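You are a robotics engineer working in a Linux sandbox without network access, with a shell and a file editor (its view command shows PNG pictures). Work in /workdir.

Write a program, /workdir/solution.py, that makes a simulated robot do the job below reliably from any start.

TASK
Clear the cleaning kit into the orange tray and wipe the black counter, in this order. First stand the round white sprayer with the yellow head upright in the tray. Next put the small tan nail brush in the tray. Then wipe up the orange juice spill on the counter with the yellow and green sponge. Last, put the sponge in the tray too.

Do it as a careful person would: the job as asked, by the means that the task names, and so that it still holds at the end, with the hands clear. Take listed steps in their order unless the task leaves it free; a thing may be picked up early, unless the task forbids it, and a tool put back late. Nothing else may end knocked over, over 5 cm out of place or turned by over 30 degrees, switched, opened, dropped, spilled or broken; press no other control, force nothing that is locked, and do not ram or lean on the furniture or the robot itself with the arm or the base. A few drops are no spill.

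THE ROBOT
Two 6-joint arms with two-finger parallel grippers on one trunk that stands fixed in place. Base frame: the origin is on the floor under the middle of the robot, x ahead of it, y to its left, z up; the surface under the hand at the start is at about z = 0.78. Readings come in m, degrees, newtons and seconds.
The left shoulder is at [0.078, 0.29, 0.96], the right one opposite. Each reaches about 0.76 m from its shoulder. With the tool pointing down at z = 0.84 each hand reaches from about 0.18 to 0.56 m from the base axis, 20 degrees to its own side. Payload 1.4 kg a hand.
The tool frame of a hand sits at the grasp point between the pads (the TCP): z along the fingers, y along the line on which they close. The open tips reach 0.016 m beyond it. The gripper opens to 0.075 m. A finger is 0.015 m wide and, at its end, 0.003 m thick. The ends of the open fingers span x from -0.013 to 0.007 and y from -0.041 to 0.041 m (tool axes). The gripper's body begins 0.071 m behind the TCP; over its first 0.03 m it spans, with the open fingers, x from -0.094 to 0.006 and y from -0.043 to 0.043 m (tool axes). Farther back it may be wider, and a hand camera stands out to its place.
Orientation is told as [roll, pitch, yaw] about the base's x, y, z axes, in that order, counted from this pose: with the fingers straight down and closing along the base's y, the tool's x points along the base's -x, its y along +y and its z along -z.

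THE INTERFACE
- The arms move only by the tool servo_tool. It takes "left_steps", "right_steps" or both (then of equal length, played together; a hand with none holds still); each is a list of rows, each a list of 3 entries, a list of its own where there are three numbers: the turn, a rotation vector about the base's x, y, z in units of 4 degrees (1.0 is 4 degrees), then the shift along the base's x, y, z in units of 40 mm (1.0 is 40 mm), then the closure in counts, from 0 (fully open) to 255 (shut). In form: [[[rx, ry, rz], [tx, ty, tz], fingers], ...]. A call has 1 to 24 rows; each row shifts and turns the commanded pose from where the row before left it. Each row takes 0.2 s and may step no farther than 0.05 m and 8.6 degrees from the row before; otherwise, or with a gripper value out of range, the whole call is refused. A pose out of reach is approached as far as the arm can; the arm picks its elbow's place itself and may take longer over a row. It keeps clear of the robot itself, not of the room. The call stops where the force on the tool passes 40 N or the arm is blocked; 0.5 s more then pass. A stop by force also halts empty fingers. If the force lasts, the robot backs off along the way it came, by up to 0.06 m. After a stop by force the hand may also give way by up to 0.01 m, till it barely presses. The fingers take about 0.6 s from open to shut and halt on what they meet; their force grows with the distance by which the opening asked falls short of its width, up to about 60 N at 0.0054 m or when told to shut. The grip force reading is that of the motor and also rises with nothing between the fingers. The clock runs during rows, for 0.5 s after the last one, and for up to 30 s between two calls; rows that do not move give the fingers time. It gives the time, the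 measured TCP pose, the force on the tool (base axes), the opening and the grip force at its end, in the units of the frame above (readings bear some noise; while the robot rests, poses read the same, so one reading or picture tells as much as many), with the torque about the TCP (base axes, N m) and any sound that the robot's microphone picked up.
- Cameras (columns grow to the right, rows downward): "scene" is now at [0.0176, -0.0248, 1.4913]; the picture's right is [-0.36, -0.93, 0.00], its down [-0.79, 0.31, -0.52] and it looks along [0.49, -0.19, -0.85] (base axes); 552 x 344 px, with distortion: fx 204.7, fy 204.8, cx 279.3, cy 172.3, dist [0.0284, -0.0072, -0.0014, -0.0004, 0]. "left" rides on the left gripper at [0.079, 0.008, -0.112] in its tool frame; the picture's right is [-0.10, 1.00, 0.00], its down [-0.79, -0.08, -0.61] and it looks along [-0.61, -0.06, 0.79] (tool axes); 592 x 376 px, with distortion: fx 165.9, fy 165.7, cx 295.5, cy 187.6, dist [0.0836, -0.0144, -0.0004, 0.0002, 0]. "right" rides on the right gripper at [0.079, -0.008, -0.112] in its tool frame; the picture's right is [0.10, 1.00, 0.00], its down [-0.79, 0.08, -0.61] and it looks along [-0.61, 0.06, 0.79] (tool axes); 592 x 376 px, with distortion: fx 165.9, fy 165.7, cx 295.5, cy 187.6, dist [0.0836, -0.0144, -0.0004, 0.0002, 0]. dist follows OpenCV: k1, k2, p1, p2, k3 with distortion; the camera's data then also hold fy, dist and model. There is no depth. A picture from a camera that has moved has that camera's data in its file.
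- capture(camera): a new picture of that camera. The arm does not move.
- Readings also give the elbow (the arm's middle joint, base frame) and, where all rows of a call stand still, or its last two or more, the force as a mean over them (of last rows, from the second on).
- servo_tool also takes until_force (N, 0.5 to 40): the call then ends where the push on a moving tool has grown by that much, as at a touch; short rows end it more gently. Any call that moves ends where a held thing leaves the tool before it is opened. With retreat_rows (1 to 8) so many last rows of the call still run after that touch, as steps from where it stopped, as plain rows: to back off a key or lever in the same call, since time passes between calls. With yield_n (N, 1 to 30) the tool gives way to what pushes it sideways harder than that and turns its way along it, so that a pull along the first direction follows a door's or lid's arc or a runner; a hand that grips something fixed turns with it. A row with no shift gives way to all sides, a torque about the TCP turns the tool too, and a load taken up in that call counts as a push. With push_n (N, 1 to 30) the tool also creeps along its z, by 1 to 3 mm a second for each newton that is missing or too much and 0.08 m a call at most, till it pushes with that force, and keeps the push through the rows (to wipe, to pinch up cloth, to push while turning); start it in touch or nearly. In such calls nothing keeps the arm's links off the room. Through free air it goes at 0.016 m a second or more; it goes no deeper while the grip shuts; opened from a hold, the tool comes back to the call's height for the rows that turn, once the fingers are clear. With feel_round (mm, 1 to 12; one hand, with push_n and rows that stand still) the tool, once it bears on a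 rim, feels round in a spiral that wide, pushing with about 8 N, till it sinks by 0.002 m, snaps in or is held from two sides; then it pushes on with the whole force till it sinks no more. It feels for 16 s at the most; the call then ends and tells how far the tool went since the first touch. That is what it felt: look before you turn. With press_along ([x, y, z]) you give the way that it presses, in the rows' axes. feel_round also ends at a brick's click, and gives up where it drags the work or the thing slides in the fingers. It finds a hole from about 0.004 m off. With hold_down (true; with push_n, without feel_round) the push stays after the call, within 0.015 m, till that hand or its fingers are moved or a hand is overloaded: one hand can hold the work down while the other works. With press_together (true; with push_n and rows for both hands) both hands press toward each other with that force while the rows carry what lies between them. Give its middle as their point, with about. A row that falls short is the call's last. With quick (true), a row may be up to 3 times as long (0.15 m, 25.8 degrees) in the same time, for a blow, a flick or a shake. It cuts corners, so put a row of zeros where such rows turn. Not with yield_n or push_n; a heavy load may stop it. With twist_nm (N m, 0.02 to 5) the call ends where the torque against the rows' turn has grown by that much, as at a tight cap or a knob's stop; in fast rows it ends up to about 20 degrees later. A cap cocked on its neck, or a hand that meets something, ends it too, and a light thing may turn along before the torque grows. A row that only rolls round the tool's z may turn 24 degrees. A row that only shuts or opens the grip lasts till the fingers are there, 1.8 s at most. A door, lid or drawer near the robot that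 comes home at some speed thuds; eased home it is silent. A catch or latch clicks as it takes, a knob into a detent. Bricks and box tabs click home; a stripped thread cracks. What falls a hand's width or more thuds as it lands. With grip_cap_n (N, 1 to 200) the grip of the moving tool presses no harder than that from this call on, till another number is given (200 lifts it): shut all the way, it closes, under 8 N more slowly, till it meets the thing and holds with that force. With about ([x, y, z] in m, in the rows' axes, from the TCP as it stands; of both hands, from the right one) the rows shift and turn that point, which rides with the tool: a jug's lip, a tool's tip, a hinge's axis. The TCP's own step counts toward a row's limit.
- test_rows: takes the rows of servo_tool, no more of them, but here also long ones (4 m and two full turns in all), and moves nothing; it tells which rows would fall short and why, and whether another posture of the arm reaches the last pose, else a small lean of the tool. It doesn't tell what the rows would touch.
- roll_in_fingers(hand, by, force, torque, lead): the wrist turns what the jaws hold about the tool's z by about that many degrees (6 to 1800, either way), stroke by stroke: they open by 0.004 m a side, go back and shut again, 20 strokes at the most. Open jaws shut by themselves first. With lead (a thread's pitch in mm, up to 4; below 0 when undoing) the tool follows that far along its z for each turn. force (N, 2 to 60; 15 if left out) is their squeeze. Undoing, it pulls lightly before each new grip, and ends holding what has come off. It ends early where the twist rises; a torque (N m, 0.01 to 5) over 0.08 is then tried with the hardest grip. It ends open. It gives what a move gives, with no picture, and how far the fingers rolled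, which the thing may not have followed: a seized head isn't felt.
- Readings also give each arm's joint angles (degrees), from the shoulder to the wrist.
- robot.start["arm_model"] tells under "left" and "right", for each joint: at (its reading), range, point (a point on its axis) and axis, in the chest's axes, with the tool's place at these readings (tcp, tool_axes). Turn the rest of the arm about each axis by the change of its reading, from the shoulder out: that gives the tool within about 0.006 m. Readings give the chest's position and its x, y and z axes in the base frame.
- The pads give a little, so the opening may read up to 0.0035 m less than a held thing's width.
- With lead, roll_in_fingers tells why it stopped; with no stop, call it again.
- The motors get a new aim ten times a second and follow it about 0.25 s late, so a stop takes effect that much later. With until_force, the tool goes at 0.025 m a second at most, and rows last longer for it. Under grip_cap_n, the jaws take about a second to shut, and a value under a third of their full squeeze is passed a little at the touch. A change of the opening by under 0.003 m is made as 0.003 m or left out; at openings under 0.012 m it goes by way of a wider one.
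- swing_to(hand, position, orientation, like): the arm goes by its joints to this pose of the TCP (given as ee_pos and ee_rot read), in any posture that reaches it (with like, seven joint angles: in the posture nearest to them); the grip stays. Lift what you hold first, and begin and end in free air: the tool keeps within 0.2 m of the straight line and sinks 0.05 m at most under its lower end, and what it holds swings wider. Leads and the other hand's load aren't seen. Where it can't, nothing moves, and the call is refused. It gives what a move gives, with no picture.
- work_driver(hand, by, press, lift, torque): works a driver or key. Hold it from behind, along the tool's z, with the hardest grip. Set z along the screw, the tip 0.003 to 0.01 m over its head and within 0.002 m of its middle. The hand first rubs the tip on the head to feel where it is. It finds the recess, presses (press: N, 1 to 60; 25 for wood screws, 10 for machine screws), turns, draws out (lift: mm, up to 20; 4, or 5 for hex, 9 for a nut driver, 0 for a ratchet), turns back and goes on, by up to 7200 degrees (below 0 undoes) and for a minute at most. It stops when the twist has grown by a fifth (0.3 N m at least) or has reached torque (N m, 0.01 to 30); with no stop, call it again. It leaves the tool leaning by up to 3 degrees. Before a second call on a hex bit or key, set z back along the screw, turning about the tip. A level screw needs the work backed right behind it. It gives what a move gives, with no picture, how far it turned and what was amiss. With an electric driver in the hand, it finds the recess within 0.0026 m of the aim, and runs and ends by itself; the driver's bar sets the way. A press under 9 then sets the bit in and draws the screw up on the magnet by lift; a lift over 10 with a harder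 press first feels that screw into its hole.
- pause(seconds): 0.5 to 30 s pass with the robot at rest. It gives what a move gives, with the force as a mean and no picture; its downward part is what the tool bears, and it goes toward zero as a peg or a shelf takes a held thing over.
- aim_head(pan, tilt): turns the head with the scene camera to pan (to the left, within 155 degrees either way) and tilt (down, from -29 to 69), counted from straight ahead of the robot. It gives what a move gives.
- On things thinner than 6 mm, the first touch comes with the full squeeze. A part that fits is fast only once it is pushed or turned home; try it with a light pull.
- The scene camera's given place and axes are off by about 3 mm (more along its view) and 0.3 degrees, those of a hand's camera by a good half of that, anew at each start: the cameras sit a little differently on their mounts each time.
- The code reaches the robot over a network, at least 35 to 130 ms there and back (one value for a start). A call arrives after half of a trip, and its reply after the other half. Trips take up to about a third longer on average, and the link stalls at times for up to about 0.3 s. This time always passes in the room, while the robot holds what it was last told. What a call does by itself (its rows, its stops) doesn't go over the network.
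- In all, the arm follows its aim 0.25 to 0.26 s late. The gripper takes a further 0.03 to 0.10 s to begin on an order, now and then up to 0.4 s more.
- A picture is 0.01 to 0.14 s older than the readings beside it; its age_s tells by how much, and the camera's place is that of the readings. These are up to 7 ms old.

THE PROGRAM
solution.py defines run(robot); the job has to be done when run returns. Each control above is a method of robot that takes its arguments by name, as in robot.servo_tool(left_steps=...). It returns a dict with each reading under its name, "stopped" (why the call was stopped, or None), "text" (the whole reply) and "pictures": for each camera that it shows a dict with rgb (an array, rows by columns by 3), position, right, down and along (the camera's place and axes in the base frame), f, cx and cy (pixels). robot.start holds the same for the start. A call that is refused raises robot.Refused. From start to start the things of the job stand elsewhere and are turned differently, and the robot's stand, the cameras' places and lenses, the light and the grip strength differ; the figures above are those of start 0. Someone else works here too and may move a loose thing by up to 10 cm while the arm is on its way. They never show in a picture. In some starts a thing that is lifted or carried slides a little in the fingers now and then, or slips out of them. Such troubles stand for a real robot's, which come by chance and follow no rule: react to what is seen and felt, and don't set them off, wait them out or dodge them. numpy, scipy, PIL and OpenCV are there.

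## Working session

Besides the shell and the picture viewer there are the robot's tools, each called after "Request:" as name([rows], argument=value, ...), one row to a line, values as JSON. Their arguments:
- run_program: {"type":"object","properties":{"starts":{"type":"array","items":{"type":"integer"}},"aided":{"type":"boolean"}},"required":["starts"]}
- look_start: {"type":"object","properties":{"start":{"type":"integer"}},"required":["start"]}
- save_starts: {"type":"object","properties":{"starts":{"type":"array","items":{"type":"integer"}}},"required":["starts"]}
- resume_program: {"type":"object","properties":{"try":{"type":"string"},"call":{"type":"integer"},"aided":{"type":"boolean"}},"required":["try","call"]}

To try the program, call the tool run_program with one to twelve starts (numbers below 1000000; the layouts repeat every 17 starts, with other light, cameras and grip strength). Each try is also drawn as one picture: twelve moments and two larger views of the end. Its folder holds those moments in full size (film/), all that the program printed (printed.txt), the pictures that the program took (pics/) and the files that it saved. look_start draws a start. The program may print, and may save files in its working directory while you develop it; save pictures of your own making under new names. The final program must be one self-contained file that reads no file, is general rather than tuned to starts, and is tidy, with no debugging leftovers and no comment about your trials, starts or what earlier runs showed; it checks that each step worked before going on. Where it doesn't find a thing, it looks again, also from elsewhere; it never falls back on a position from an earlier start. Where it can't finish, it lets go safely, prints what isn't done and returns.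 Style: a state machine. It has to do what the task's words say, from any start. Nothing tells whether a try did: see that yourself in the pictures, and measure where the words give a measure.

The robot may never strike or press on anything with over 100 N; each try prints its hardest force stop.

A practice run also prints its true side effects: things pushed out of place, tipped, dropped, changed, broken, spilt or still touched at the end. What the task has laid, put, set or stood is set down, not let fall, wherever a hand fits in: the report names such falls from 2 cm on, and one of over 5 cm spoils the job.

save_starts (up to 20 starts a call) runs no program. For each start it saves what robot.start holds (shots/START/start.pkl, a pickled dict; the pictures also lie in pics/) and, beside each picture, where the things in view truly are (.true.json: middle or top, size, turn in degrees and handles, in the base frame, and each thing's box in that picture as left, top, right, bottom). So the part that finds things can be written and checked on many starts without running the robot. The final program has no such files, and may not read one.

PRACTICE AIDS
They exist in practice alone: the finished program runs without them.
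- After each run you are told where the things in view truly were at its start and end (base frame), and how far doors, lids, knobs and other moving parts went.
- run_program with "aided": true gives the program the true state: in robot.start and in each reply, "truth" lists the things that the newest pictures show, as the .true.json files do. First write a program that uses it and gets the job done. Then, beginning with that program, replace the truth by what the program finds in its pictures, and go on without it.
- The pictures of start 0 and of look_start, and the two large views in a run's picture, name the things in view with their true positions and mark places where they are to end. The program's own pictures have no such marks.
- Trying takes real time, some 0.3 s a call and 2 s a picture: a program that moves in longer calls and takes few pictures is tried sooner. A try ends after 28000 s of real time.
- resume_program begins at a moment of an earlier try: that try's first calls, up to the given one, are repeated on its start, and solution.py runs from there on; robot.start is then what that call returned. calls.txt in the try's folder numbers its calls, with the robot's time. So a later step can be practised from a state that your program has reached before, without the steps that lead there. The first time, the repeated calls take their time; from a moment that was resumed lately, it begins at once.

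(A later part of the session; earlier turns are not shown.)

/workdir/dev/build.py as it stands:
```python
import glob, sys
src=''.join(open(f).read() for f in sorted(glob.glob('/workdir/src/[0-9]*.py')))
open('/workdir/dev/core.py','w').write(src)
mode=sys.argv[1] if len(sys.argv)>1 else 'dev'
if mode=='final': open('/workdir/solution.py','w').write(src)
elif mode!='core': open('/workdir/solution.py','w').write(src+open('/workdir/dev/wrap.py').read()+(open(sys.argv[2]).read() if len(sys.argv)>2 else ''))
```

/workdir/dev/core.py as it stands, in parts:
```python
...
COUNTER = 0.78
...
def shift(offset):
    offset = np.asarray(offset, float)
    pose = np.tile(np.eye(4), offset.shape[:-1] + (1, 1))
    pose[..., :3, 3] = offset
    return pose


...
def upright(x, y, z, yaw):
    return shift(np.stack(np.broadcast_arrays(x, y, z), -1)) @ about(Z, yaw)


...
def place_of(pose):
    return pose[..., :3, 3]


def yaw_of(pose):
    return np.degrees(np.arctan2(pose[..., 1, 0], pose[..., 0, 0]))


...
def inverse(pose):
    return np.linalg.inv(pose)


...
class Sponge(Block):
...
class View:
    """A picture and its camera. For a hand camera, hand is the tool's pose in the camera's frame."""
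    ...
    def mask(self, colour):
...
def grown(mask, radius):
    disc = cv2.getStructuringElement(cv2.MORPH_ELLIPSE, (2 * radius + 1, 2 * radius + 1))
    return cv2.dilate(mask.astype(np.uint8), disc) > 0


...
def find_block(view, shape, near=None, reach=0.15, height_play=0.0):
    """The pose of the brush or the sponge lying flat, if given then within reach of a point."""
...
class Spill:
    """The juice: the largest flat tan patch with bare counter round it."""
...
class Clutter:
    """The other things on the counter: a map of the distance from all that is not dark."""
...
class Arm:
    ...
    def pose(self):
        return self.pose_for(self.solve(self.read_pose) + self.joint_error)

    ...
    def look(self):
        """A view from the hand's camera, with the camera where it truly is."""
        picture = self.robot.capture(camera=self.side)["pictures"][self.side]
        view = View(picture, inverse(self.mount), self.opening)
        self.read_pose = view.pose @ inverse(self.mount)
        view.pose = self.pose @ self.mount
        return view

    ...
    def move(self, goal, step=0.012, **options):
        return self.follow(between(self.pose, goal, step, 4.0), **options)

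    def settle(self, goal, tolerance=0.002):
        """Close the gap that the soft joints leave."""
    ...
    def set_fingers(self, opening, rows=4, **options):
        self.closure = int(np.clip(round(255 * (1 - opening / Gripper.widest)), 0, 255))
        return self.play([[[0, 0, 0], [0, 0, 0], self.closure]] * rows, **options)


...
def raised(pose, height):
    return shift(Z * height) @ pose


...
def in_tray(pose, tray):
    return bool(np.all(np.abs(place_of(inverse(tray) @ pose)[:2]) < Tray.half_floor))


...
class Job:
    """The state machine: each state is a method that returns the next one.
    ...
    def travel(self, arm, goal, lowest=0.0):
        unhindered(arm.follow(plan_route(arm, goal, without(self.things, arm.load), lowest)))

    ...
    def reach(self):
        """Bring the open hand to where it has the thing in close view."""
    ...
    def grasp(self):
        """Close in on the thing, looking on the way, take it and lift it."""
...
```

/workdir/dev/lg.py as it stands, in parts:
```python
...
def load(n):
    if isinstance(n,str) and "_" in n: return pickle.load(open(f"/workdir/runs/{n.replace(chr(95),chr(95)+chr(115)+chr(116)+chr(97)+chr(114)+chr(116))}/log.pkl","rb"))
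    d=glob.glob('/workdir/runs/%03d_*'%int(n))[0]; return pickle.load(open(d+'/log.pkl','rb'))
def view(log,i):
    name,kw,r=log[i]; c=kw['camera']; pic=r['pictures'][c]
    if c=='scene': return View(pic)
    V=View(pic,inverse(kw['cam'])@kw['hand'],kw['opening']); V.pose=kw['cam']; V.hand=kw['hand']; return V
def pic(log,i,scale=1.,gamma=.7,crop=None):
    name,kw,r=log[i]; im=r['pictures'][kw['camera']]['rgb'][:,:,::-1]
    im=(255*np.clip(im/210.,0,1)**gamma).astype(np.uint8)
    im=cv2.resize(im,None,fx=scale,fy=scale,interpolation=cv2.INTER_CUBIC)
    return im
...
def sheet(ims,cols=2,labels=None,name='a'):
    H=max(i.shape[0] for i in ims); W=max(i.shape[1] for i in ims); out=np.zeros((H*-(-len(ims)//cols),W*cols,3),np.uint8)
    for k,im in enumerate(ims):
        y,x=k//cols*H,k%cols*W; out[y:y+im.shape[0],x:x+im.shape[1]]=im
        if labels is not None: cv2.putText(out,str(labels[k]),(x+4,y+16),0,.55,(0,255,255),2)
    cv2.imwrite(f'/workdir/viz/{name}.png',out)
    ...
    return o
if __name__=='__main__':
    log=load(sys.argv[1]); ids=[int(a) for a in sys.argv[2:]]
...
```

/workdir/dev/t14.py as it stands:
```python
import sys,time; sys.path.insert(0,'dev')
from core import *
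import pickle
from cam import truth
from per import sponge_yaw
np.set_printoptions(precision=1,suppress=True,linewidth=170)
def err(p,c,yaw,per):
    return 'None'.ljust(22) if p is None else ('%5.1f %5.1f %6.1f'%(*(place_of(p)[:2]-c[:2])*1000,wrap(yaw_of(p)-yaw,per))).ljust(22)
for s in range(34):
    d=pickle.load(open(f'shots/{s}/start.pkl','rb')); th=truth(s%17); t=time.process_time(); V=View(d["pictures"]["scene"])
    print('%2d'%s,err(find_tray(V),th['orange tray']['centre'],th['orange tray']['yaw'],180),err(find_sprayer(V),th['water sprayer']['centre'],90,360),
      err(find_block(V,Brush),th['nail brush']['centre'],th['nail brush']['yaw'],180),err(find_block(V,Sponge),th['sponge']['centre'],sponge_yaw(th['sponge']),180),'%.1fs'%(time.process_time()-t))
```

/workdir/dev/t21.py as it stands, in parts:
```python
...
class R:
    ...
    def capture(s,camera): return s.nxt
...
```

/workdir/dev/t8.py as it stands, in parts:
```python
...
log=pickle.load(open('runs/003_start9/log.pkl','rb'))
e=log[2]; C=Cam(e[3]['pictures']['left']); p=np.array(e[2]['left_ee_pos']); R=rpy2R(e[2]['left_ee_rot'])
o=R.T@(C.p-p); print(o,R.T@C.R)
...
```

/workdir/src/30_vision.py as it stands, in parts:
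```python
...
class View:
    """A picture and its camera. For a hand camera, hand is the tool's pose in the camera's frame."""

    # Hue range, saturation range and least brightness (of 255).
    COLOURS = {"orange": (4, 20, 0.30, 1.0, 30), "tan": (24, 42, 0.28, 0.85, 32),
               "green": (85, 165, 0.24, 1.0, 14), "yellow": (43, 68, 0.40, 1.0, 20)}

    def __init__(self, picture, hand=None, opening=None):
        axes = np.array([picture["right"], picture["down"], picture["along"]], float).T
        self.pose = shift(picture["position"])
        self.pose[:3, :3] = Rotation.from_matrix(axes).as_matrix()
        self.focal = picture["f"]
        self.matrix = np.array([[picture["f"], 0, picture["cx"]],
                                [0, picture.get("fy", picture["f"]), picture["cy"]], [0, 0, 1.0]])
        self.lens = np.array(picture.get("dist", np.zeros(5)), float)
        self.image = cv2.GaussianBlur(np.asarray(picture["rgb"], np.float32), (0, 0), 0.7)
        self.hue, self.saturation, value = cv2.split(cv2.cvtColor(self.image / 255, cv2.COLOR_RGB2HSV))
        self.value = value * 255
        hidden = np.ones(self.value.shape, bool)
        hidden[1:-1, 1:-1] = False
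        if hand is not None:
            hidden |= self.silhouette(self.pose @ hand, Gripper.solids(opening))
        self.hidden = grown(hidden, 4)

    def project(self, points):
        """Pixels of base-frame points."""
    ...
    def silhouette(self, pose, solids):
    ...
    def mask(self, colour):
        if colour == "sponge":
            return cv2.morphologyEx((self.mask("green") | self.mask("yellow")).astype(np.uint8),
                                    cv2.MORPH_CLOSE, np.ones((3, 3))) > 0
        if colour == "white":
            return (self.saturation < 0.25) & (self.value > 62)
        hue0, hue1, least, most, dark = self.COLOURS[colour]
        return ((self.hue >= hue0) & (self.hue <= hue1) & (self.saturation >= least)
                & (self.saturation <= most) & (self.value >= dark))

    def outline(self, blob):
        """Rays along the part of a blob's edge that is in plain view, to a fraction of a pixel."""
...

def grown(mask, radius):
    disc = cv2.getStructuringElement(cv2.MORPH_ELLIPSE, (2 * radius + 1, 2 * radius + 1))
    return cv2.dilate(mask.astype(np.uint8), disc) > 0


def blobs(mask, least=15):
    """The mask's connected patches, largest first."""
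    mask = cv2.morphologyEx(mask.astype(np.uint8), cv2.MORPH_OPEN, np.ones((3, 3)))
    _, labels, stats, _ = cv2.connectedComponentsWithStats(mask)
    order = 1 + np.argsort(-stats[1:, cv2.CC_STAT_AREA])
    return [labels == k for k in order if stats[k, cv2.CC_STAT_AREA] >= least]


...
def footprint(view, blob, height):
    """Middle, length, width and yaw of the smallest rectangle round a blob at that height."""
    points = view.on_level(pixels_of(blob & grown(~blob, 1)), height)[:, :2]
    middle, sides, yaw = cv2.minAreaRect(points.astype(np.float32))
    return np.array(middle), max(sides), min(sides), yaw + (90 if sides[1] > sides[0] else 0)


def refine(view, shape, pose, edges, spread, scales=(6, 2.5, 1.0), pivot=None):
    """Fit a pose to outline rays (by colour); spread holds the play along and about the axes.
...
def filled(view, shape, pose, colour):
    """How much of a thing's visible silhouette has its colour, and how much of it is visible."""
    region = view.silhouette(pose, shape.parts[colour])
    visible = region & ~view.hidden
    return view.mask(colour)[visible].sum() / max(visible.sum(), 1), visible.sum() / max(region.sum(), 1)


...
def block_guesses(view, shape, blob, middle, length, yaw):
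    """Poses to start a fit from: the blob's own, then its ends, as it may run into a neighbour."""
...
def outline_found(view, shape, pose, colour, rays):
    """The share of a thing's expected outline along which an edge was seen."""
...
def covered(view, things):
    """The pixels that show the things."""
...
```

View /workdir/viz/a.png

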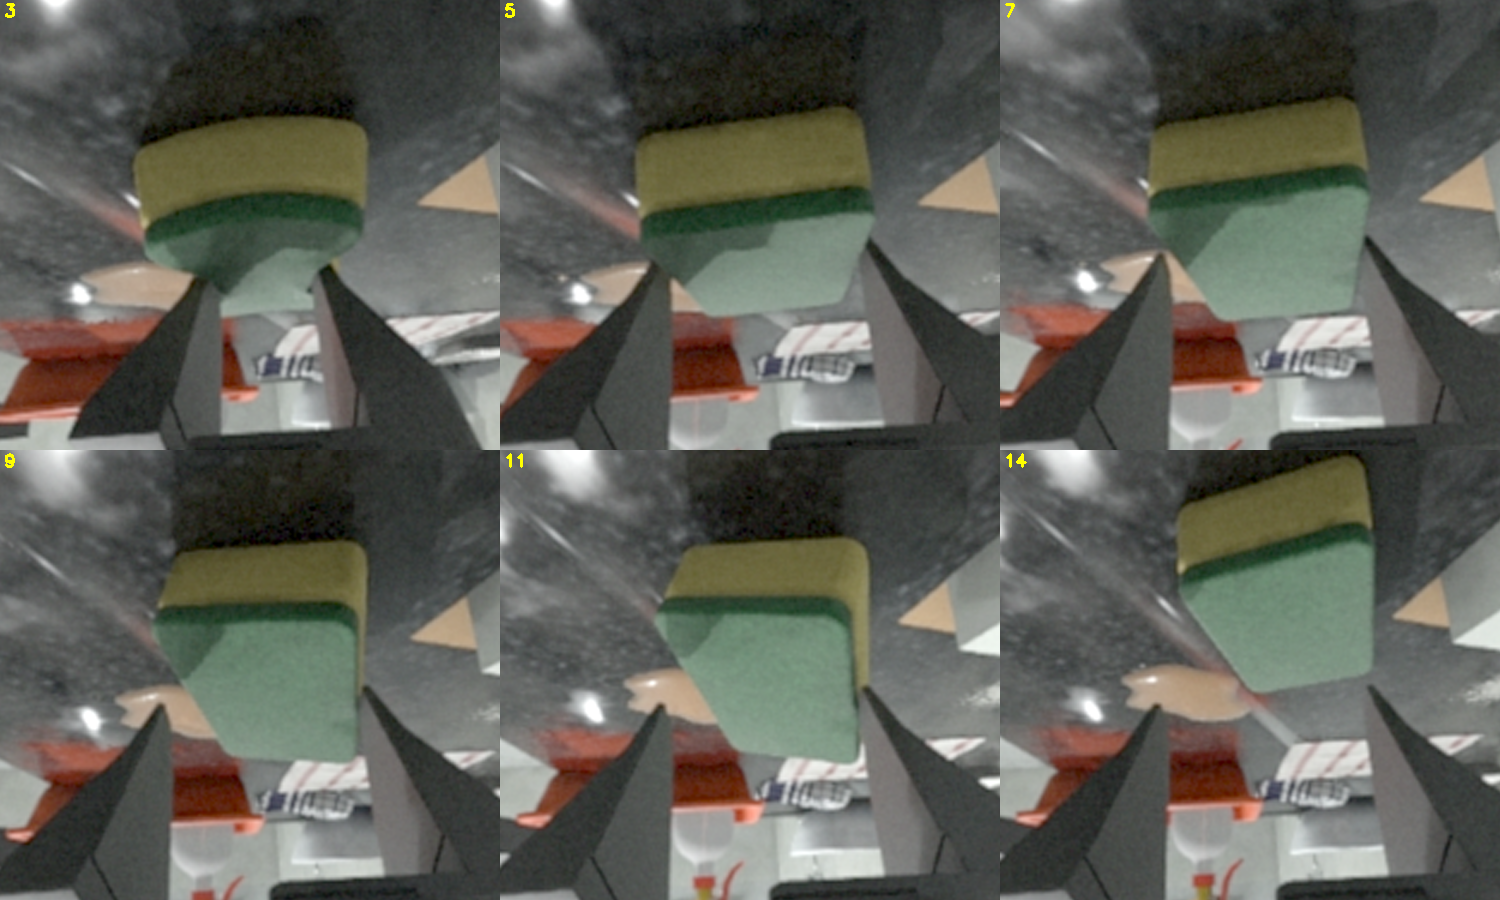

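```bash
cd /workdir; cat > dev/mk.py <<'E'
"""mk.py RUN CALL extra.py : build a dev solution that resumes RUN at CALL with the job's state restored."""
import sys,base64,pickle,subprocess; sys.path.insert(0,'/workdir/dev')
subprocess.run(['python3','/workdir/dev/build.py','core'])
from lg import *
log=load(sys.argv[1]); n=int(sys.argv[2])
name,snap=[s for e in log[:n+1] for s in e[1].get('states',[])][-1]
print('state',name,[ (i,s[0]) for i,e in enumerate(log) for s in e[1].get('states',[])])
blob=base64.b85encode(__import__('zlib').compress(pickle.dumps(snap))).decode()
open('/workdir/dev/_tmp.py','w').write(f'''
import base64,zlib
def restore(robot):
    s=pickle.loads(zlib.decompress(base64.b85decode({blob!r})))
    readings=robot.pause(seconds=0.5); robot.start=dict(readings,pictures={{c:robot.capture(camera=c)['pictures'][c] for c in ('left','right')}})
    J=Job(robot); G=globals(); J.things={{G[k]:v for k,v in s['things'].items()}}; J.shape=s['shape'] and G[s['shape']]; J.grip,J.aim=s['grip'],s['aim']
    for a in J.arms:
        d=s['arms'][a.side]
        a.joint_error,a.base_error,a.closure,a.held,a.calibrated=d['joint_error'],d['base_error'],d['closure'],d['held'],d['calibrated']; a.load=d['load'] and G[d['load']]
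        if a.side==s['side']: J.arm=a
    if s['spill']:
        J.spill=Spill.__new__(Spill); vars(J.spill).update(s['spill']); J.clutter=Clutter.__new__(Clutter); vars(J.clutter).update(s['clutter'])
    return J,{name!r}
'''+open(sys.argv[3]).read())
subprocess.run(['python3','/workdir/dev/build.py','dev','/workdir/dev/_tmp.py'])
E
cat > dev/x4.py <<'E'
@_wrapped
def run(robot):
    J,_=restore(robot); A=J.arm; J.shape=Sponge
    del J.things[Brush]
    global grips_of, is_awkward
    g0=grips_of; home=J.things[Sponge]
    for lean,tips,squeeze,style in [(35,.010,.034,0),(35,.010,.034,1),(35,.010,.044,0),(35,.005,.034,0),(35,.010,.034,2),(35,.010,.040,1),(35,.014,.034,0),(35,.010,.034,0),(35,.010,.034,1),(35,.010,.044,0),(35,.005,.034,0),(35,.010,.034,2)]:
        Sponge.fingertips_at,Sponge.grip_opening=tips,squeeze
        def grips_of(shape):
            g,c=g0(shape); return g,c+np.where(abs(abs(g[:,0,2])-np.sin(np.radians(lean)))<.02,0,100)
        try:
            J.reach(); J.grasp(); gf=A.grip_force
            spot=upright(.58,.30,COUNTER,yaw_of(home)-20); tool=spot@inverse(A.held)
            J.travel(A,raised(tool,.03)); A.move(raised(tool,.012)); A.settle(raised(tool,.012)); A.move(raised(tool,-.005),.004); A.look()
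            if style==0: A.set_fingers(.072,4)
            if style==1: A.set_fingers(.066,4); A.set_fingers(.075,2)
            if style==2: A.set_fingers(.075,4)
            A.load=None; J.things[Sponge]=spot; A.look()
            A.move(A.pose@shift([0,0,-.045])); V=A.look(); n=len(robot.log)-1
            p=find_block(V,Sponge,place_of(spot),height_play=.015)
            print(n,lean,tips,squeeze,style,gf,None if p is None else np.round(1000*place_of(p-spot)))
            A.set_fingers(.075,3)
        except Setback as e: print(e); A.load=None; A.set_fingers(.075,3)
E
python3 dev/mk.py 009_0 72 dev/x4.py
```

```text
state reach [(0, 'survey'), (4, 'calibrate'), (11, 'reach'), (15, 'grasp'), (27, 'stow'), (38, 'survey'), (40, 'calibrate'), (47, 'reach'), (50, 'grasp'), (60, 'stow'), (70, 'survey'), (72, 'reach'), (75, 'grasp'), (82, 'set_aside'), (91, 'survey'), (94, 'reach'), (97, 'recover'), (99, 'survey'), (101, 'reach'), (104, 'recover'), (106, 'survey'), (108, 'reach'), (111, 'recover'), (113, 'survey'), (115, 'reach'), (118, 'recover'), (120, 'survey'), (122, 'reach'), (125, 'recover'), (127, 'survey'), (129, 'reach'), (132, 'recover'), (134, 'survey'), (136, 'give_up')]
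```

Request:
resume_program(try="runs/009_start0", call=72)

```text
start 0: the program ran to its end; ended at 185 s after 106 calls; force stops 0; side effects: none; picture: runs/011_start0/film.png
truly, at the start (base frame, m): water sprayer middle [0.46, -0.27, 0.851], turned -90.0 degrees; tray top [0.443, -0.057, 0.784], turned 4.0 degrees; nail brush middle [0.44, 0.14, 0.797], turned -15.0 degrees; sponge middle [0.664, 0.201, 0.796]; red trigger middle [0.46, -0.231, 0.924], turned to -0.0 degrees (shut 0.0, open 20.0); yellow spray head middle [0.46, -0.254, 0.88], turned -90.0 degrees; orange tray middle [0.443, -0.057, 0.809], turned 4.0 degrees; checked cloth middle [0.678, -0.184, 0.792], its own corners [[0.725, -0.123, 0.781], [0.601, -0.095, 0.781], [0.606, -0.281, 0.781], [0.718, -0.243, 0.781]], 52% lying open
truly, at the end (base frame, m): water sprayer middle [0.501, -0.084, 0.855], turned -144.0 degrees; tray top [0.443, -0.057, 0.784], turned 4.0 degrees; nail brush middle [0.396, -0.021, 0.801], turned 3.0 degrees; sponge middle [0.578, 0.293, 0.796]; empty soap carton middle [0.656, 0.384, 0.797], turned -104.0 degrees; top counter drawer middle [0.554, 0.365, 0.63], slid to 0.0 (shut 0.0, open 0.42); laundry capsule middle [0.641, 0.533, 0.794], turned 4.0 degrees; capsule box middle [0.67, 0.555, 0.8], turned -90.0 degrees; laundry capsule middle [0.639, 0.576, 0.794], turned -2.0 degrees; laundry capsule middle [0.7, 0.577, 0.794], turned 3.0 degrees; toothbrush middle [0.86, 0.29, 0.788], turned -8.0 degrees; toothbrush middle [0.865, 0.335, 0.788], turned 5.0 degrees; blue bath jug middle [0.83, 0.468, 0.84], turned -150.0 degrees; bathroom cleaner middle [0.855, 0.17, 0.915], turned -70.0 degrees; bathroom cleaner trigger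 middle [0.843, 0.204, 1.005], turned to -0.0 degrees (shut 0.0, open 20.0); red-striped cloth middle [0.715, 0.015, 0.781], its own corners [[0.604, 0.104, 0.782], [0.615, -0.089, 0.782], [0.825, -0.07, 0.781], [0.812, 0.12, 0.782]], 97% lying open
truly, parts that move: red trigger turns from 0 (shut) to 20 (open) degrees: -0 at the start, -0 to -0 on the way, -0 at the end; bathroom cleaner trigger turns from 0 (shut) to 20 (open) degrees: -0 at the start, -0 to -0 on the way, -0 at the end; top counter drawer slides from 0 (shut) to 420 (open) mm: 0 at the start, 0 to 0 on the way, 0 at the end; left cupboard door turns from 0 (shut) to 100 (open) degrees: 0 at the start, 0 to 0 on the way, 0 at the end
the sponge is not where it was
the sponge is not where it was
the sponge is not where it was
the sponge is not where it was
the sponge is not where it was
the sponge is not where it was
68 35 0.014 0.034 0 5.1 None
the sponge is not where it was
the sponge is not where it was
the sponge is not where it was
the sponge is not where it was
the sponge is not where it was
```

```bash
cd /workdir; python3 - <<'E'
import sys; sys.path.insert(0,'/workdir/dev')
from lg import *
log=load(11)
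ids=[i for i,(n,k,r) in enumerate(log) if n=='capture' and 'cam' in k]; print(ids)
ids=[ids[0],ids[1],ids[2],ids[3],68,ids[-1]]
ims=[]
for i in ids:
    V=view(log,i); im=pic(log,i); m=V.mask('sponge'); im[m&grown(~m,1)]=(255,0,255); ims.append(im)
sheet(ims,3,ids)
E
grep -v "^  #" runs/011_start0/trace.txt | cut -c1-100 | head -12
```

```text
[6, 9, 13, 17, 21, 25, 29, 33, 38, 42, 45, 49, 53, 57, 64, 66, 68, 72, 76, 80, 85, 89, 94, 98, 102, 105]
STATE reach Sponge {'Tray': '(0.450 -0.056 0.780 y3 t0)', 'Sprayer': '(0.517 -0.085 0.784 y31 t0)', 
    plan_grips lean -35 roll 0 yaw -0
    look_closely (0.666 0.203 0.780 y145 t0)
STATE grasp Sponge {'Tray': '(0.450 -0.056 0.780 y3 t0)', 'Sprayer': '(0.517 -0.085 0.784 y31 t0)', 
SETBACK the sponge is not where it was
STATE reach Sponge {'Tray': '(0.450 -0.056 0.780 y3 t0)', 'Sprayer': '(0.517 -0.085 0.784 y31 t0)', 
    plan_grips lean -35 roll 0 yaw -0
    look_closely (0.667 0.205 0.779 y145 t0)
STATE grasp Sponge {'Tray': '(0.450 -0.056 0.780 y3 t0)', 'Sprayer': '(0.517 -0.085 0.784 y31 t0)', 
SETBACK the sponge is not where it was
STATE reach Sponge {'Tray': '(0.450 -0.056 0.780 y3 t0)', 'Sprayer': '(0.517 -0.085 0.784 y31 t0)', 
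    plan_grips lean -35 roll 0 yaw -0
```

View /workdir/viz/a.png

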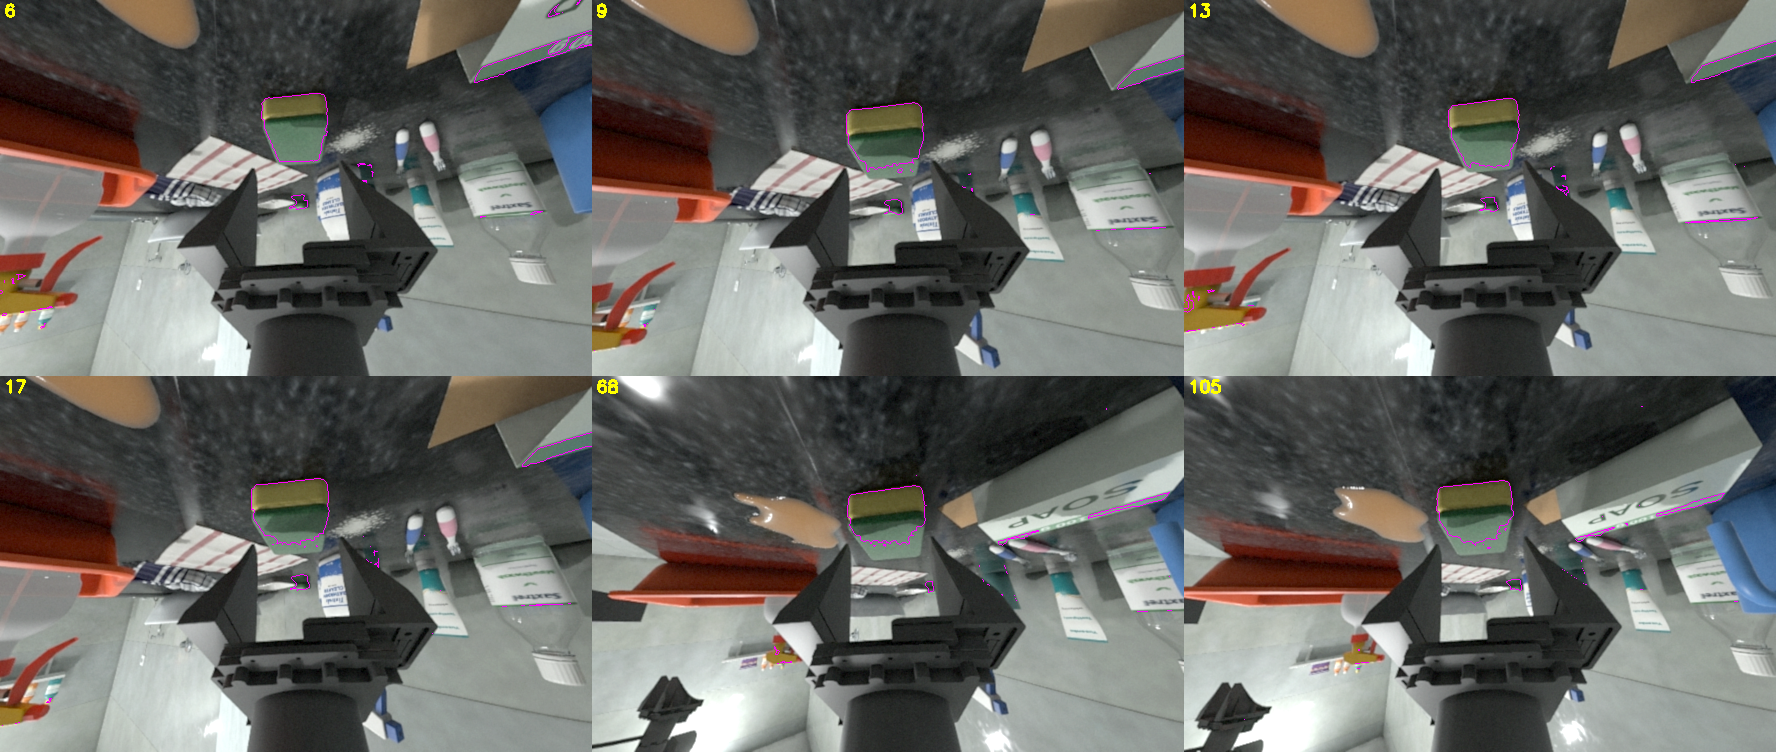

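```bash
cd /workdir; python3 - <<'E'
import sys; sys.path.insert(0,'/workdir/dev')
from lg import *
log=load(11)
for i,c in ((9,295),(68,295),(105,310)):
    V=view(log,i); r=slice(95,195,5); print(V.hue[r,c].astype(int),(V.saturation[r,c]*100).astype(int),V.value[r,c].astype(int),sep='\n')
V=view(log,68); print('carton',V.hue[110,440],V.saturation[110,440],V.value[110,440],'wall',V.hue[300,450],V.saturation[300,450])
# colour casts over the starts: median chromaticity of bright dull pixels
for cam in('scene','left','right'):
    out=[]
    for s in range(34):
        d=pickle.load(open(f'shots/{s}/start.pkl','rb')); V=View(d['pictures'][cam]); m=(V.saturation<.25)&(V.value>60)&(V.value<240); c=np.median(V.image[m]/V.image[m].mean(1,keepdims=True),0); o=V.mask('orange')&(V.saturation>.7)
        out.append(np.r_[c,np.median(V.hue[o]),np.median(V.value[m])])
    out=np.array(out); print(cam,out.min(0),out.max(0))
E
```

```text
[128 154  56  51  51  52  51  69 133 131 131 130 133 134 132 131 133 103   9  79]
[10  5 65 60 60 60 56 53 63 36 33 32 30 25 23 22 21  3 15  3]
[ 17  14  19  53  57  58  69  37  23  41  38  37  52  81  86  90  94 142 120  92]
[ 63  79  60  56  54  53  52  52  54 124 135 133 133 131 133 131 135 130 136 120]
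[34 44 47 69 65 63 63 65 61 60 57 33 25 25 24 23 22 17  5  5]
[ 8  6  6  3 35 46 48 48 44 17 27 38 77 85 87 90 94 99 55 58]
[ 42  73  53  55  53  54  54  98 131 132 133 133 132 135 130 131 134 112 108  87]
[50 52 62 62 62 60 62 56 70 31 25 26 26 26 22 22 18  5  5  5]
[ 6  5 25 44 49 53 50 20 20 45 77 86 91 94 93 94 92 61 65 64]
carton 120.93526 0.092849754 51.179573 wall 120.375984 0.05636128
scene [ 0.911   1.0071  0.9294 11.416  82.602 ] [  1.0479   1.0486   1.0663  13.0362 108.8635]
left [ 0.8895  0.9978  0.8665 10.4596 77.74  ] [  1.1353   1.0451   1.0847  12.2486 148.6026]
right [ 0.9138  1.0109  0.9293  6.3842 60.5636] [  1.0387   1.0401   1.0595  13.3198 134.7703]
```

```bash
cd /workdir; python3 - <<'E'
import sys; sys.path.insert(0,'/workdir/dev')
from lg import *
def cast(im):
    p=im[::4,::4].reshape(-1,3); p=p[(p.min(1)>45)&(p.max(1)<240)]; t=p/p.mean(1,keepdims=True); c=np.ones(3)
    for w in(.2,.1,.06): c=np.median(t[np.abs(t-c).max(1)<w],0)
    return c
for n in('009_0','009_1','009_7'):
    log=load(n)
    for cam in('scene','left','right'):
        cs=np.array([cast(view(log,i).image) for i,(a,k,r) in enumerate(log) if a=='capture' and k['camera']==cam]); print(n,cam,len(cs),np.median(cs,0),cs.std(0),np.abs(cs-np.median(cs,0)).max(0))
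for cam in('scene','left','right'):
    out=np.array([cast(View(pickle.load(open(f'shots/{s}/start.pkl','rb'))['pictures'][cam]).image) for s in range(34)]); print(cam,out.min(0),np.median(out,0),out.max(0))
E
```

```text
009_0 scene 14 [0.9507 1.0416 1.0094] [0.0006 0.001  0.0015] [0.0017 0.0026 0.0032]
009_0 left 20 [0.9768 1.0334 0.9893] [0.0018 0.002  0.0036] [0.0044 0.0045 0.007 ]
009_0 right 10 [1.0282 1.0286 0.9471] [0.0026 0.0012 0.0038] [0.0064 0.0023 0.011 ]
009_1 scene 13 [0.9718 1.045  0.983 ] [0.0003 0.0012 0.0021] [0.0006 0.0033 0.0067]
009_1 left 16 [0.9764 1.0261 0.9984] [0.0012 0.003  0.0035] [0.0026 0.0061 0.0095]
009_1 right 10 [0.9961 1.033  0.9746] [0.0023 0.0017 0.0037] [0.0051 0.0029 0.0104]
009_7 scene 12 [1.0132 1.0279 0.959 ] [0.0007 0.0008 0.0014] [0.0016 0.0021 0.0042]
009_7 left 17 [0.9772 1.0343 0.9875] [0.0021 0.005  0.0065] [0.0047 0.009  0.0099]
009_7 right 10 [0.989  1.0257 0.988 ] [0.0035 0.0042 0.0056] [0.0067 0.0092 0.0133]
scene [0.9107 1.0067 0.9309] [0.9699 1.0236 1.0031] [1.0479 1.0489 1.0667]
left [0.8892 1.008  0.8387] [0.9745 1.0319 0.9956] [1.152  1.0444 1.0855]
right [0.9137 1.0086 0.9301] [0.9781 1.0234 0.9916] [1.0391 1.0393 1.0596]
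```

```bash
cd /workdir; python3 - <<'E'
def sub(f,a,b,n=1):
    s=open(f).read(); assert s.count(a)>=1,(f,a); open(f,'w').write(s.replace(a,b,n))
sub('src/30_vision.py','''        self.image = cv2.GaussianBlur(np.asarray(picture["rgb"], np.float32), (0, 0), 0.7)
''','''        self.image = white_balanced(cv2.GaussianBlur(np.asarray(picture["rgb"], np.float32), (0, 0), 0.7))
''')
sub('src/30_vision.py','''def grown(mask''','''def white_balanced(image):
    """The image with its colour cast taken out, so that what is nearly grey in it comes out grey."""
    pixels = image[::4, ::4].reshape(-1, 3)
    pixels = pixels[(pixels.min(1) > 35) & (pixels.max(1) < 240)]
    tints, cast = pixels / pixels.mean(1, keepdims=True), np.ones(3, np.float32)
    for play in (0.2, 0.1, 0.06):
        grey = tints[np.abs(tints - cast).max(1) < play]
        if len(grey) > 100:
            cast = np.median(grey, 0)
    return image / cast


def grown(mask''')
E
python3 dev/build.py core; cat > dev/t23.py <<'E'
import sys; sys.path.insert(0,'/workdir/dev')
from lg import *
from t19 import things_of
np.set_printoptions(precision=0,suppress=True,linewidth=190)
S={}
def add(key,V,m):
    if m.sum()>8: S.setdefault(key,[]).append(np.c_[(V.hue[m]+60)%360-60,100*V.saturation[m],V.value[m]][::1+m.sum()//200])
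def gather(V,T,cam):
    for sh,p in T.items():
        oth=covered(V,{k:v for k,v in T.items() if k is not sh and k is not Tray})
        for c,sol in sh.parts.items():
            m=V.silhouette(p,sol); m=m&~grown(~m,2 if cam=='scene' else 5)&~V.hidden&~oth
            tag=('in' if sh is not Tray and in_tray(p,T[Tray]) else 'out')
            if c=='sponge': add((cam,'green',tag),V,m&(V.hue>80)); add((cam,'spyellow',tag),V,m&(V.hue<=80))
            else: add((cam,c,tag),V,m)
for n in sys.argv[1:]:
    log=load(n); T={}
    for i,(a,k,r) in enumerate(log):
        st=[s for e in log[i:] for s in e[1].get('states',[])]
        if a=='capture' and st and not k.get('load') and st[0][0] in('reach','grasp','calibrate','stow','wipe','finish'):
            T={globals()[q]:v for q,v in st[0][1]['things'].items()}; V=view(log,i); cam='scene' if k['camera']=='scene' else 'hand'
            if cam=='hand': T={q:v for q,v in T.items() if q is Tray or q.__name__==st[0][1]['shape']}
            gather(V,T,cam)
            if cam=='scene' and st[0][1]['spill'] and len(st[0][1]['spill']['juice']):
                m=np.zeros(V.value.shape,bool); m[tuple(np.round(V.project(st[0][1]['spill']['outset'])).astype(int).T[::-1])]=1; add((cam,'spill',''),V,m&~grown(~m,2))
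for k in sorted(S):
    a=np.vstack(S[k]); print(k,len(S[k]),*np.percentile(a,[2,10,50,90,98],axis=0).T)
E
python3 dev/t23.py 009_7 009_1 011_0
```

```text
Traceback (most recent call last):
  File "/workdir/dev/t23.py", line 21, in <module>
    T={globals()[q]:v for q,v in st[0][1]['things'].items()}; V=view(log,i); cam='scene' if k['camera']=='scene' else 'hand'
                                                                ~~~~^^^^^^^
  File "/workdir/dev/lg.py", line 11, in view
    V=View(pic,inverse(kw['cam'])@kw['hand'],kw['opening']); V.pose=kw['cam']; V.hand=kw['hand']; return V
                       ~~^^^^^^^
KeyError: 'cam'
```

```bash
cd /workdir; sed -i "s/if a=='capture' and st and not k.get('load')/if a=='capture' and (k['camera']=='scene' or 'cam' in k) and st and not k.get('load')/" dev/t23.py; python3 dev/t23.py 009_7 009_1 011_0
```

```text
('hand', 'green', 'out') 25 [ 98. 130. 133. 136. 218.] [ 6. 18. 25. 55. 65.] [17. 23. 70. 92. 98.]
('hand', 'orange', 'out') 48 [-24.  -2.   9.  12.  13.] [ 5. 11. 89. 98. 99.] [ 26.  36.  98. 177. 205.]
('hand', 'spyellow', 'out') 25 [44. 46. 47. 51. 72.] [10. 52. 61. 64. 66.] [20. 41. 58. 78. 97.]
('hand', 'tan', 'out') 7 [-21.  28.  29.  34. 243.] [ 2.  8. 48. 53. 56.] [ 13.  23. 119. 131. 135.]
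('hand', 'white', 'out') 9 [-60. -57. 281. 298. 300.] [ 2.  3.  4.  5. 89.] [ 34.  80. 133. 184. 202.]
('hand', 'yellow', 'out') 9 [ 14.  45.  49.  50. 226.] [  1.  64.  94. 100. 100.] [ 32.  75. 137. 193. 213.]
('scene', 'green', 'in') 2 [ 94. 111. 127. 132. 136.] [33. 35. 42. 48. 51.] [33. 34. 37. 40. 41.]
('scene', 'green', 'out') 17 [-35. 100. 133. 280. 290.] [ 3.  4. 37. 43. 51.] [ 14.  24.  50. 164. 188.]
('scene', 'orange', 'out') 19 [ 5.  9. 11. 13. 23.] [48. 79. 89. 96. 99.] [ 42.  71. 129. 155. 166.]
('scene', 'spill', '') 1 [25. 26. 27. 28. 29.] [55. 58. 64. 67. 69.] [66. 69. 75. 78. 79.]
('scene', 'spyellow', 'in') 2 [15. 18. 35. 69. 76.] [34. 39. 55. 83. 90.] [32. 35. 40. 55. 62.]
('scene', 'spyellow', 'out') 15 [ 7. 42. 51. 71. 79.] [ 3. 14. 43. 52. 58.] [ 14.  32.  65.  95. 105.]
('scene', 'tan', 'in') 5 [19. 24. 27. 29. 30.] [47. 48. 50. 54. 65.] [ 95. 104. 107. 115. 119.]
('scene', 'tan', 'out') 14 [ 25.  26.  28.  30. 277.] [ 3. 45. 50. 64. 65.] [ 40.  76. 111. 118. 122.]
('scene', 'white', 'in') 15 [-59. -54. -31. 290. 299.] [ 4.  5.  6. 47. 95.] [ 42.  72. 112. 145. 151.]
('scene', 'white', 'out') 4 [-58. -40. 277. 293. 298.] [ 1.  2.  4. 14. 90.] [ 58.  63. 100. 144. 155.]
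('scene', 'yellow', 'in') 15 [-25.  40.  47.  49. 286.] [ 3.  6. 81. 96. 99.] [ 38.  60. 142. 184. 204.]
('scene', 'yellow', 'out') 4 [ 30.  44.  49. 147. 289.] [ 1.  1. 88. 97. 99.] [ 64.  66. 134. 182. 188.]
```

```bash
cd /workdir; python3 - <<'E'
def sub(f,a,b,n=1):
    s=open(f).read(); assert s.count(a)>=1,(f,a); open(f,'w').write(s.replace(a,b,n))
sub('src/30_vision.py','''    # Hue range, saturation range and least brightness (of 255).
    COLOURS = {"orange": (4, 20, 0.30, 1.0, 30), "tan": (24, 42, 0.28, 0.85, 32),
               "green": (85, 165, 0.24, 1.0, 14), "yellow": (43, 68, 0.40, 1.0, 20)}
''','''    # Hue range, saturation range and least chroma (of 255).
    COLOURS = {"orange": (3, 17, 0.30, 1.0, 18), "tan": (18, 38, 0.28, 0.85, 14),
               "green": (90, 165, 0.12, 1.0, 6), "yellow": (39, 66, 0.38, 1.0, 10)}
''')
sub('src/30_vision.py','hue0, hue1, least, most, dark =','hue0, hue1, least, most, chroma =')
sub('src/30_vision.py','(self.value >= dark))','(self.value * self.saturation >= chroma))')
E
python3 dev/build.py core; python3 dev/t14.py | awk '{print}' | cut -c1-100 | head -34; cat > dev/t24.py <<'E'
import sys; sys.path.insert(0,'/workdir/dev')
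from lg import *
def cands(V,shape):
    (colour,_),=shape.parts.items(); out=[]
    for blob in blobs(V.mask(colour),40)[:8]:
        middle,length,_,yaw=footprint(V,blob,COUNTER+shape.size[2]-.006); rays=V.outline(blob)
        if not .04<length<.26 or len(rays)<20: continue
        b=[]
        for g in block_guesses(V,shape,blob,middle,length,yaw):
            p,share=refine(V,shape,g,{colour:rays},(.03,.03,0,0,0,30)); fill,vis=filled(V,shape,p,colour); of=outline_found(V,shape,p,colour,rays)
            b.append((of*fill+.05*share,of,fill,share,(V.silhouette(p,shape.parts[colour])&blob).sum()/blob.sum(),p[0,3],p[1,3],np.median(V.saturation[blob]),np.median(V.value[blob])))
        if max(b)[0]>.45: out.append('[%.2f of%.2f f%.2f sh%.2f a%.2f (%.2f %.2f) s%.2f v%.0f]'%max(b))
    return out
if __name__=='__main__':
  for n in sys.argv[2:]:
    log=load(n); k=0
    for i,(a,kw,r) in enumerate(log):
        if a=='capture' and kw['camera']=='scene' and np.linalg.norm(np.subtract([e[2] for e in log[:i] if 'left_ee_pos' in e[2]][-1]['left_ee_pos'],[.25,.46,1.03]))<.05 and k<6:
            k+=1; print(n,i,*cands(view(log,i),globals()[sys.argv[1]]))
E
python3 dev/t24.py Brush 009_0 009_1 009_7 | awk 'NR%2==0'; python3 dev/t24.py Sponge 009_7; python3 - <<'E'
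import sys; sys.path.insert(0,'/workdir/dev')
from lg import *
log=load(11)
for i,(a,k,r) in enumerate(log):
    if 'cam' in k:
        p=find_block(view(log,i),Sponge,height_play=.008); print(i,None if p is None else np.round(place_of(p)*1000).astype(int),end=' ')
E
```

```text
 0   7.1  -0.6   -0.2       7.7  -1.1   -3.3     None                   370.2 -275.3   13.7    0.5s
 1   4.9   2.9    0.3       4.0   1.6    0.5       4.5   4.7    0.7       6.0  -2.9   14.5     0.5s
 2  -6.4   0.5   -0.3      -6.5  -0.7   -0.3     None                   None                   0.3s
 3   3.3   2.3    0.2       5.0  -1.1   -1.2       2.4   2.4    0.7     None                   0.4s
 4   7.5   5.1    0.3       7.2   3.5   -1.3       6.5   6.1    0.5       5.2   6.4   -1.3     0.5s
 5   5.1  -6.1    0.6       6.9  -9.3   -1.3       4.8  -4.7   -0.3     369.9 -328.7   52.1    0.5s
 6   2.1   5.7   -0.3       1.5   5.3    0.7       2.0   6.1    1.0       1.7   5.2   -2.2     0.5s
 7   3.9  -0.5    0.2       4.3  -3.2    0.6       4.5  -0.4    0.6     None                   0.5s
 8   5.4   6.2   -0.2       4.3   7.3    0.9       5.8   6.1    0.0       3.6   4.8    0.7     0.5s
 9  -0.5  -2.4   -0.2      -0.1  -5.6   -2.2       0.3  -0.6   -0.1       0.1  -5.2   -0.4     0.5s
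10   3.6   4.4   -0.2       4.2   2.2   -3.7       3.4   5.5   -0.2     326.2 -264.4  -29.5    0.5s
11  -1.6  -8.8   -0.2      -2.2  -7.8    0.9      -1.4 -10.1    0.6      -5.1 -13.8   -0.3     0.6s
12   0.4  -2.4    0.3       2.3  -5.3    1.6      -0.4  -1.9    0.2     None                   0.5s
13   7.5   4.9   -0.1       7.7   3.5   -2.5       7.7   4.4    0.1       5.6   2.7   -0.2     0.4s
14   0.8   3.8    0.2       2.1   1.1   -3.5      -0.2   5.3   -0.1     None                   0.4s
15   9.1  -4.0   -0.1       9.5  -8.1   -0.7       9.9  -2.6   -0.5     None                   0.5s
16  -0.1  -2.5    0.1      -0.1  -4.0   -2.7      -1.2  -1.6    0.1     None                   0.4s
17   5.7  -4.3   -0.2       5.2  -3.7   -0.3     None                   None                   0.5s
18   3.1   1.6   -0.0       1.3   0.6    1.3       4.5   3.8   -0.2       6.2 -14.5   29.1     0.6s
19   0.8  -0.5   -0.0       1.4  -1.7   -3.4     None                     2.4  -1.8   -0.7     0.6s
20   9.7  -2.6    0.1       8.4  -2.6   -2.4      10.7  -3.6    0.3       8.2  -5.4    0.4     0.4s
21   7.5   1.7    0.3       7.3  -0.2    1.1       5.0   2.7   -0.5      20.1   0.1   -1.6     0.4s
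22   8.3   1.3    0.3       7.6  -1.1    0.5       8.8   3.1   -0.4     None                   0.5s
23   2.4   0.3   -0.2       4.0  -1.5   -3.3       1.4   0.3    1.3     None                   0.5s
24 None                     8.2  -0.4    0.7       8.0   2.5    0.7     None                   0.6s
25 None                     1.6   4.2   -1.0       1.4   4.2    0.3       0.8   3.0    0.4     0.6s
26   4.3   2.7   -0.6       3.9  -1.8   -5.1       6.1   4.1   -0.3       5.7   0.7   -1.5     0.5s
27  -0.1  -2.3    0.1      -0.2  -1.5   -5.9      -1.4  -2.1    1.2     None                   0.6s
28   7.0  -4.5   -0.1       6.4  -5.9    1.1       6.5  -3.3    0.6       7.4  -4.2   -0.8     0.4s
29 None                     9.1  -3.4   -0.6       6.7   5.0    0.0       8.6   4.7   -1.5     0.3s
30   2.6   1.9    0.2       3.2  -0.1   -1.0       2.0   3.2    0.3     None                   0.5s
31 None                     8.7  -3.3   -5.8      10.9   3.3   -0.5      11.5  -1.7    0.2     0.4s
32   2.7  -2.3    0.3       4.0  -2.7   -3.5       2.4  -2.6    0.0     None                   0.5s
33   9.6   0.1    0.3      10.3  -2.2   -3.7       9.7   3.0    0.2     None                   0.3s
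009_0 11 [0.73 of0.70 f1.00 sh0.59 a0.72 (0.49 0.22) s0.61 v66] [0.98 of1.00 f0.93 sh1.00 a1.00 (0.45 0.14) s0.53 v54]
009_0 40 [0.78 of0.75 f1.00 sh0.61 a0.69 (0.49 0.22) s0.60 v66] [1.05 of1.00 f1.00 sh1.00 a0.88 (0.45 0.14) s0.50 v92]
009_0 94 [0.78 of0.75 f1.00 sh0.64 a0.71 (0.49 0.22) s0.60 v67] [0.82 of0.93 f0.84 sh0.92 a0.96 (0.41 -0.02) s0.52 v120]
009_1 11 [0.73 of0.71 f1.00 sh0.56 a0.70 (0.49 0.27) s0.61 v75] [1.05 of1.00 f1.00 sh1.00 a0.93 (0.36 0.32) s0.48 v114]
009_1 39 [0.77 of0.74 f1.00 sh0.61 a0.70 (0.49 0.27) s0.60 v76] [1.05 of1.00 f1.00 sh1.00 a0.93 (0.36 0.32) s0.48 v111]
009_1 80 [0.77 of0.74 f1.00 sh0.60 a0.70 (0.49 0.27) s0.60 v75] [0.81 of0.96 f0.80 sh0.92 a1.00 (0.51 0.06) s0.51 v115]
009_7 12 [0.63 of0.63 f0.96 sh0.39 a0.64 (0.39 0.21) s0.62 v73] [1.05 of1.00 f1.00 sh1.00 a0.93 (0.28 0.25) s0.48 v110]
009_7 38 [0.65 of0.63 f1.00 sh0.44 a0.67 (0.39 0.22) s0.62 v73] [1.05 of1.00 f1.00 sh1.00 a0.94 (0.28 0.25) s0.48 v110]
009_7 101 [0.76 of0.78 f0.93 sh0.61 a0.82 (0.35 0.00) s0.52 v105]
009_7 4 [0.97 of0.94 f0.99 sh0.84 a0.89 (0.55 0.26) s0.41 v46]
009_7 12 [0.93 of0.91 f0.98 sh0.83 a0.94 (0.55 0.25) s0.48 v27]
009_7 29 [0.98 of0.94 f1.00 sh0.87 a0.92 (0.55 0.25) s0.42 v44]
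009_7 38 [0.96 of0.93 f0.99 sh0.88 a0.93 (0.55 0.26) s0.40 v46]
009_7 66 [0.96 of0.93 f0.99 sh0.86 a0.90 (0.55 0.26) s0.41 v46]
009_7 101 [0.58 of0.70 f0.78 sh0.71 a0.99 (0.42 0.02) s0.42 v38]
6 [666 203 780] 9 [667 202 780] 13 [666 206 781] 17 [667 203 779] 21 [666 206 781] 25 [667 202 779] 29 [667 206 781] 33 [666 206 781] 38 [667 203 779] 42 [666 206 780] 45 [667 205 779] 49 [667 206 780] 53 [667 203 779] 57 [667 200 783] 64 [583 295 776] 66 [585 296 776] 68 [582 300 779] 72 [581 300 780] 76 [581 297 778] 80 [580 300 780] 85 [581 297 778] 89 [581 300 780] 94 [581 297 778] 98 [581 300 779] 102 [580 301 780] 105 [581 297 778] 
```

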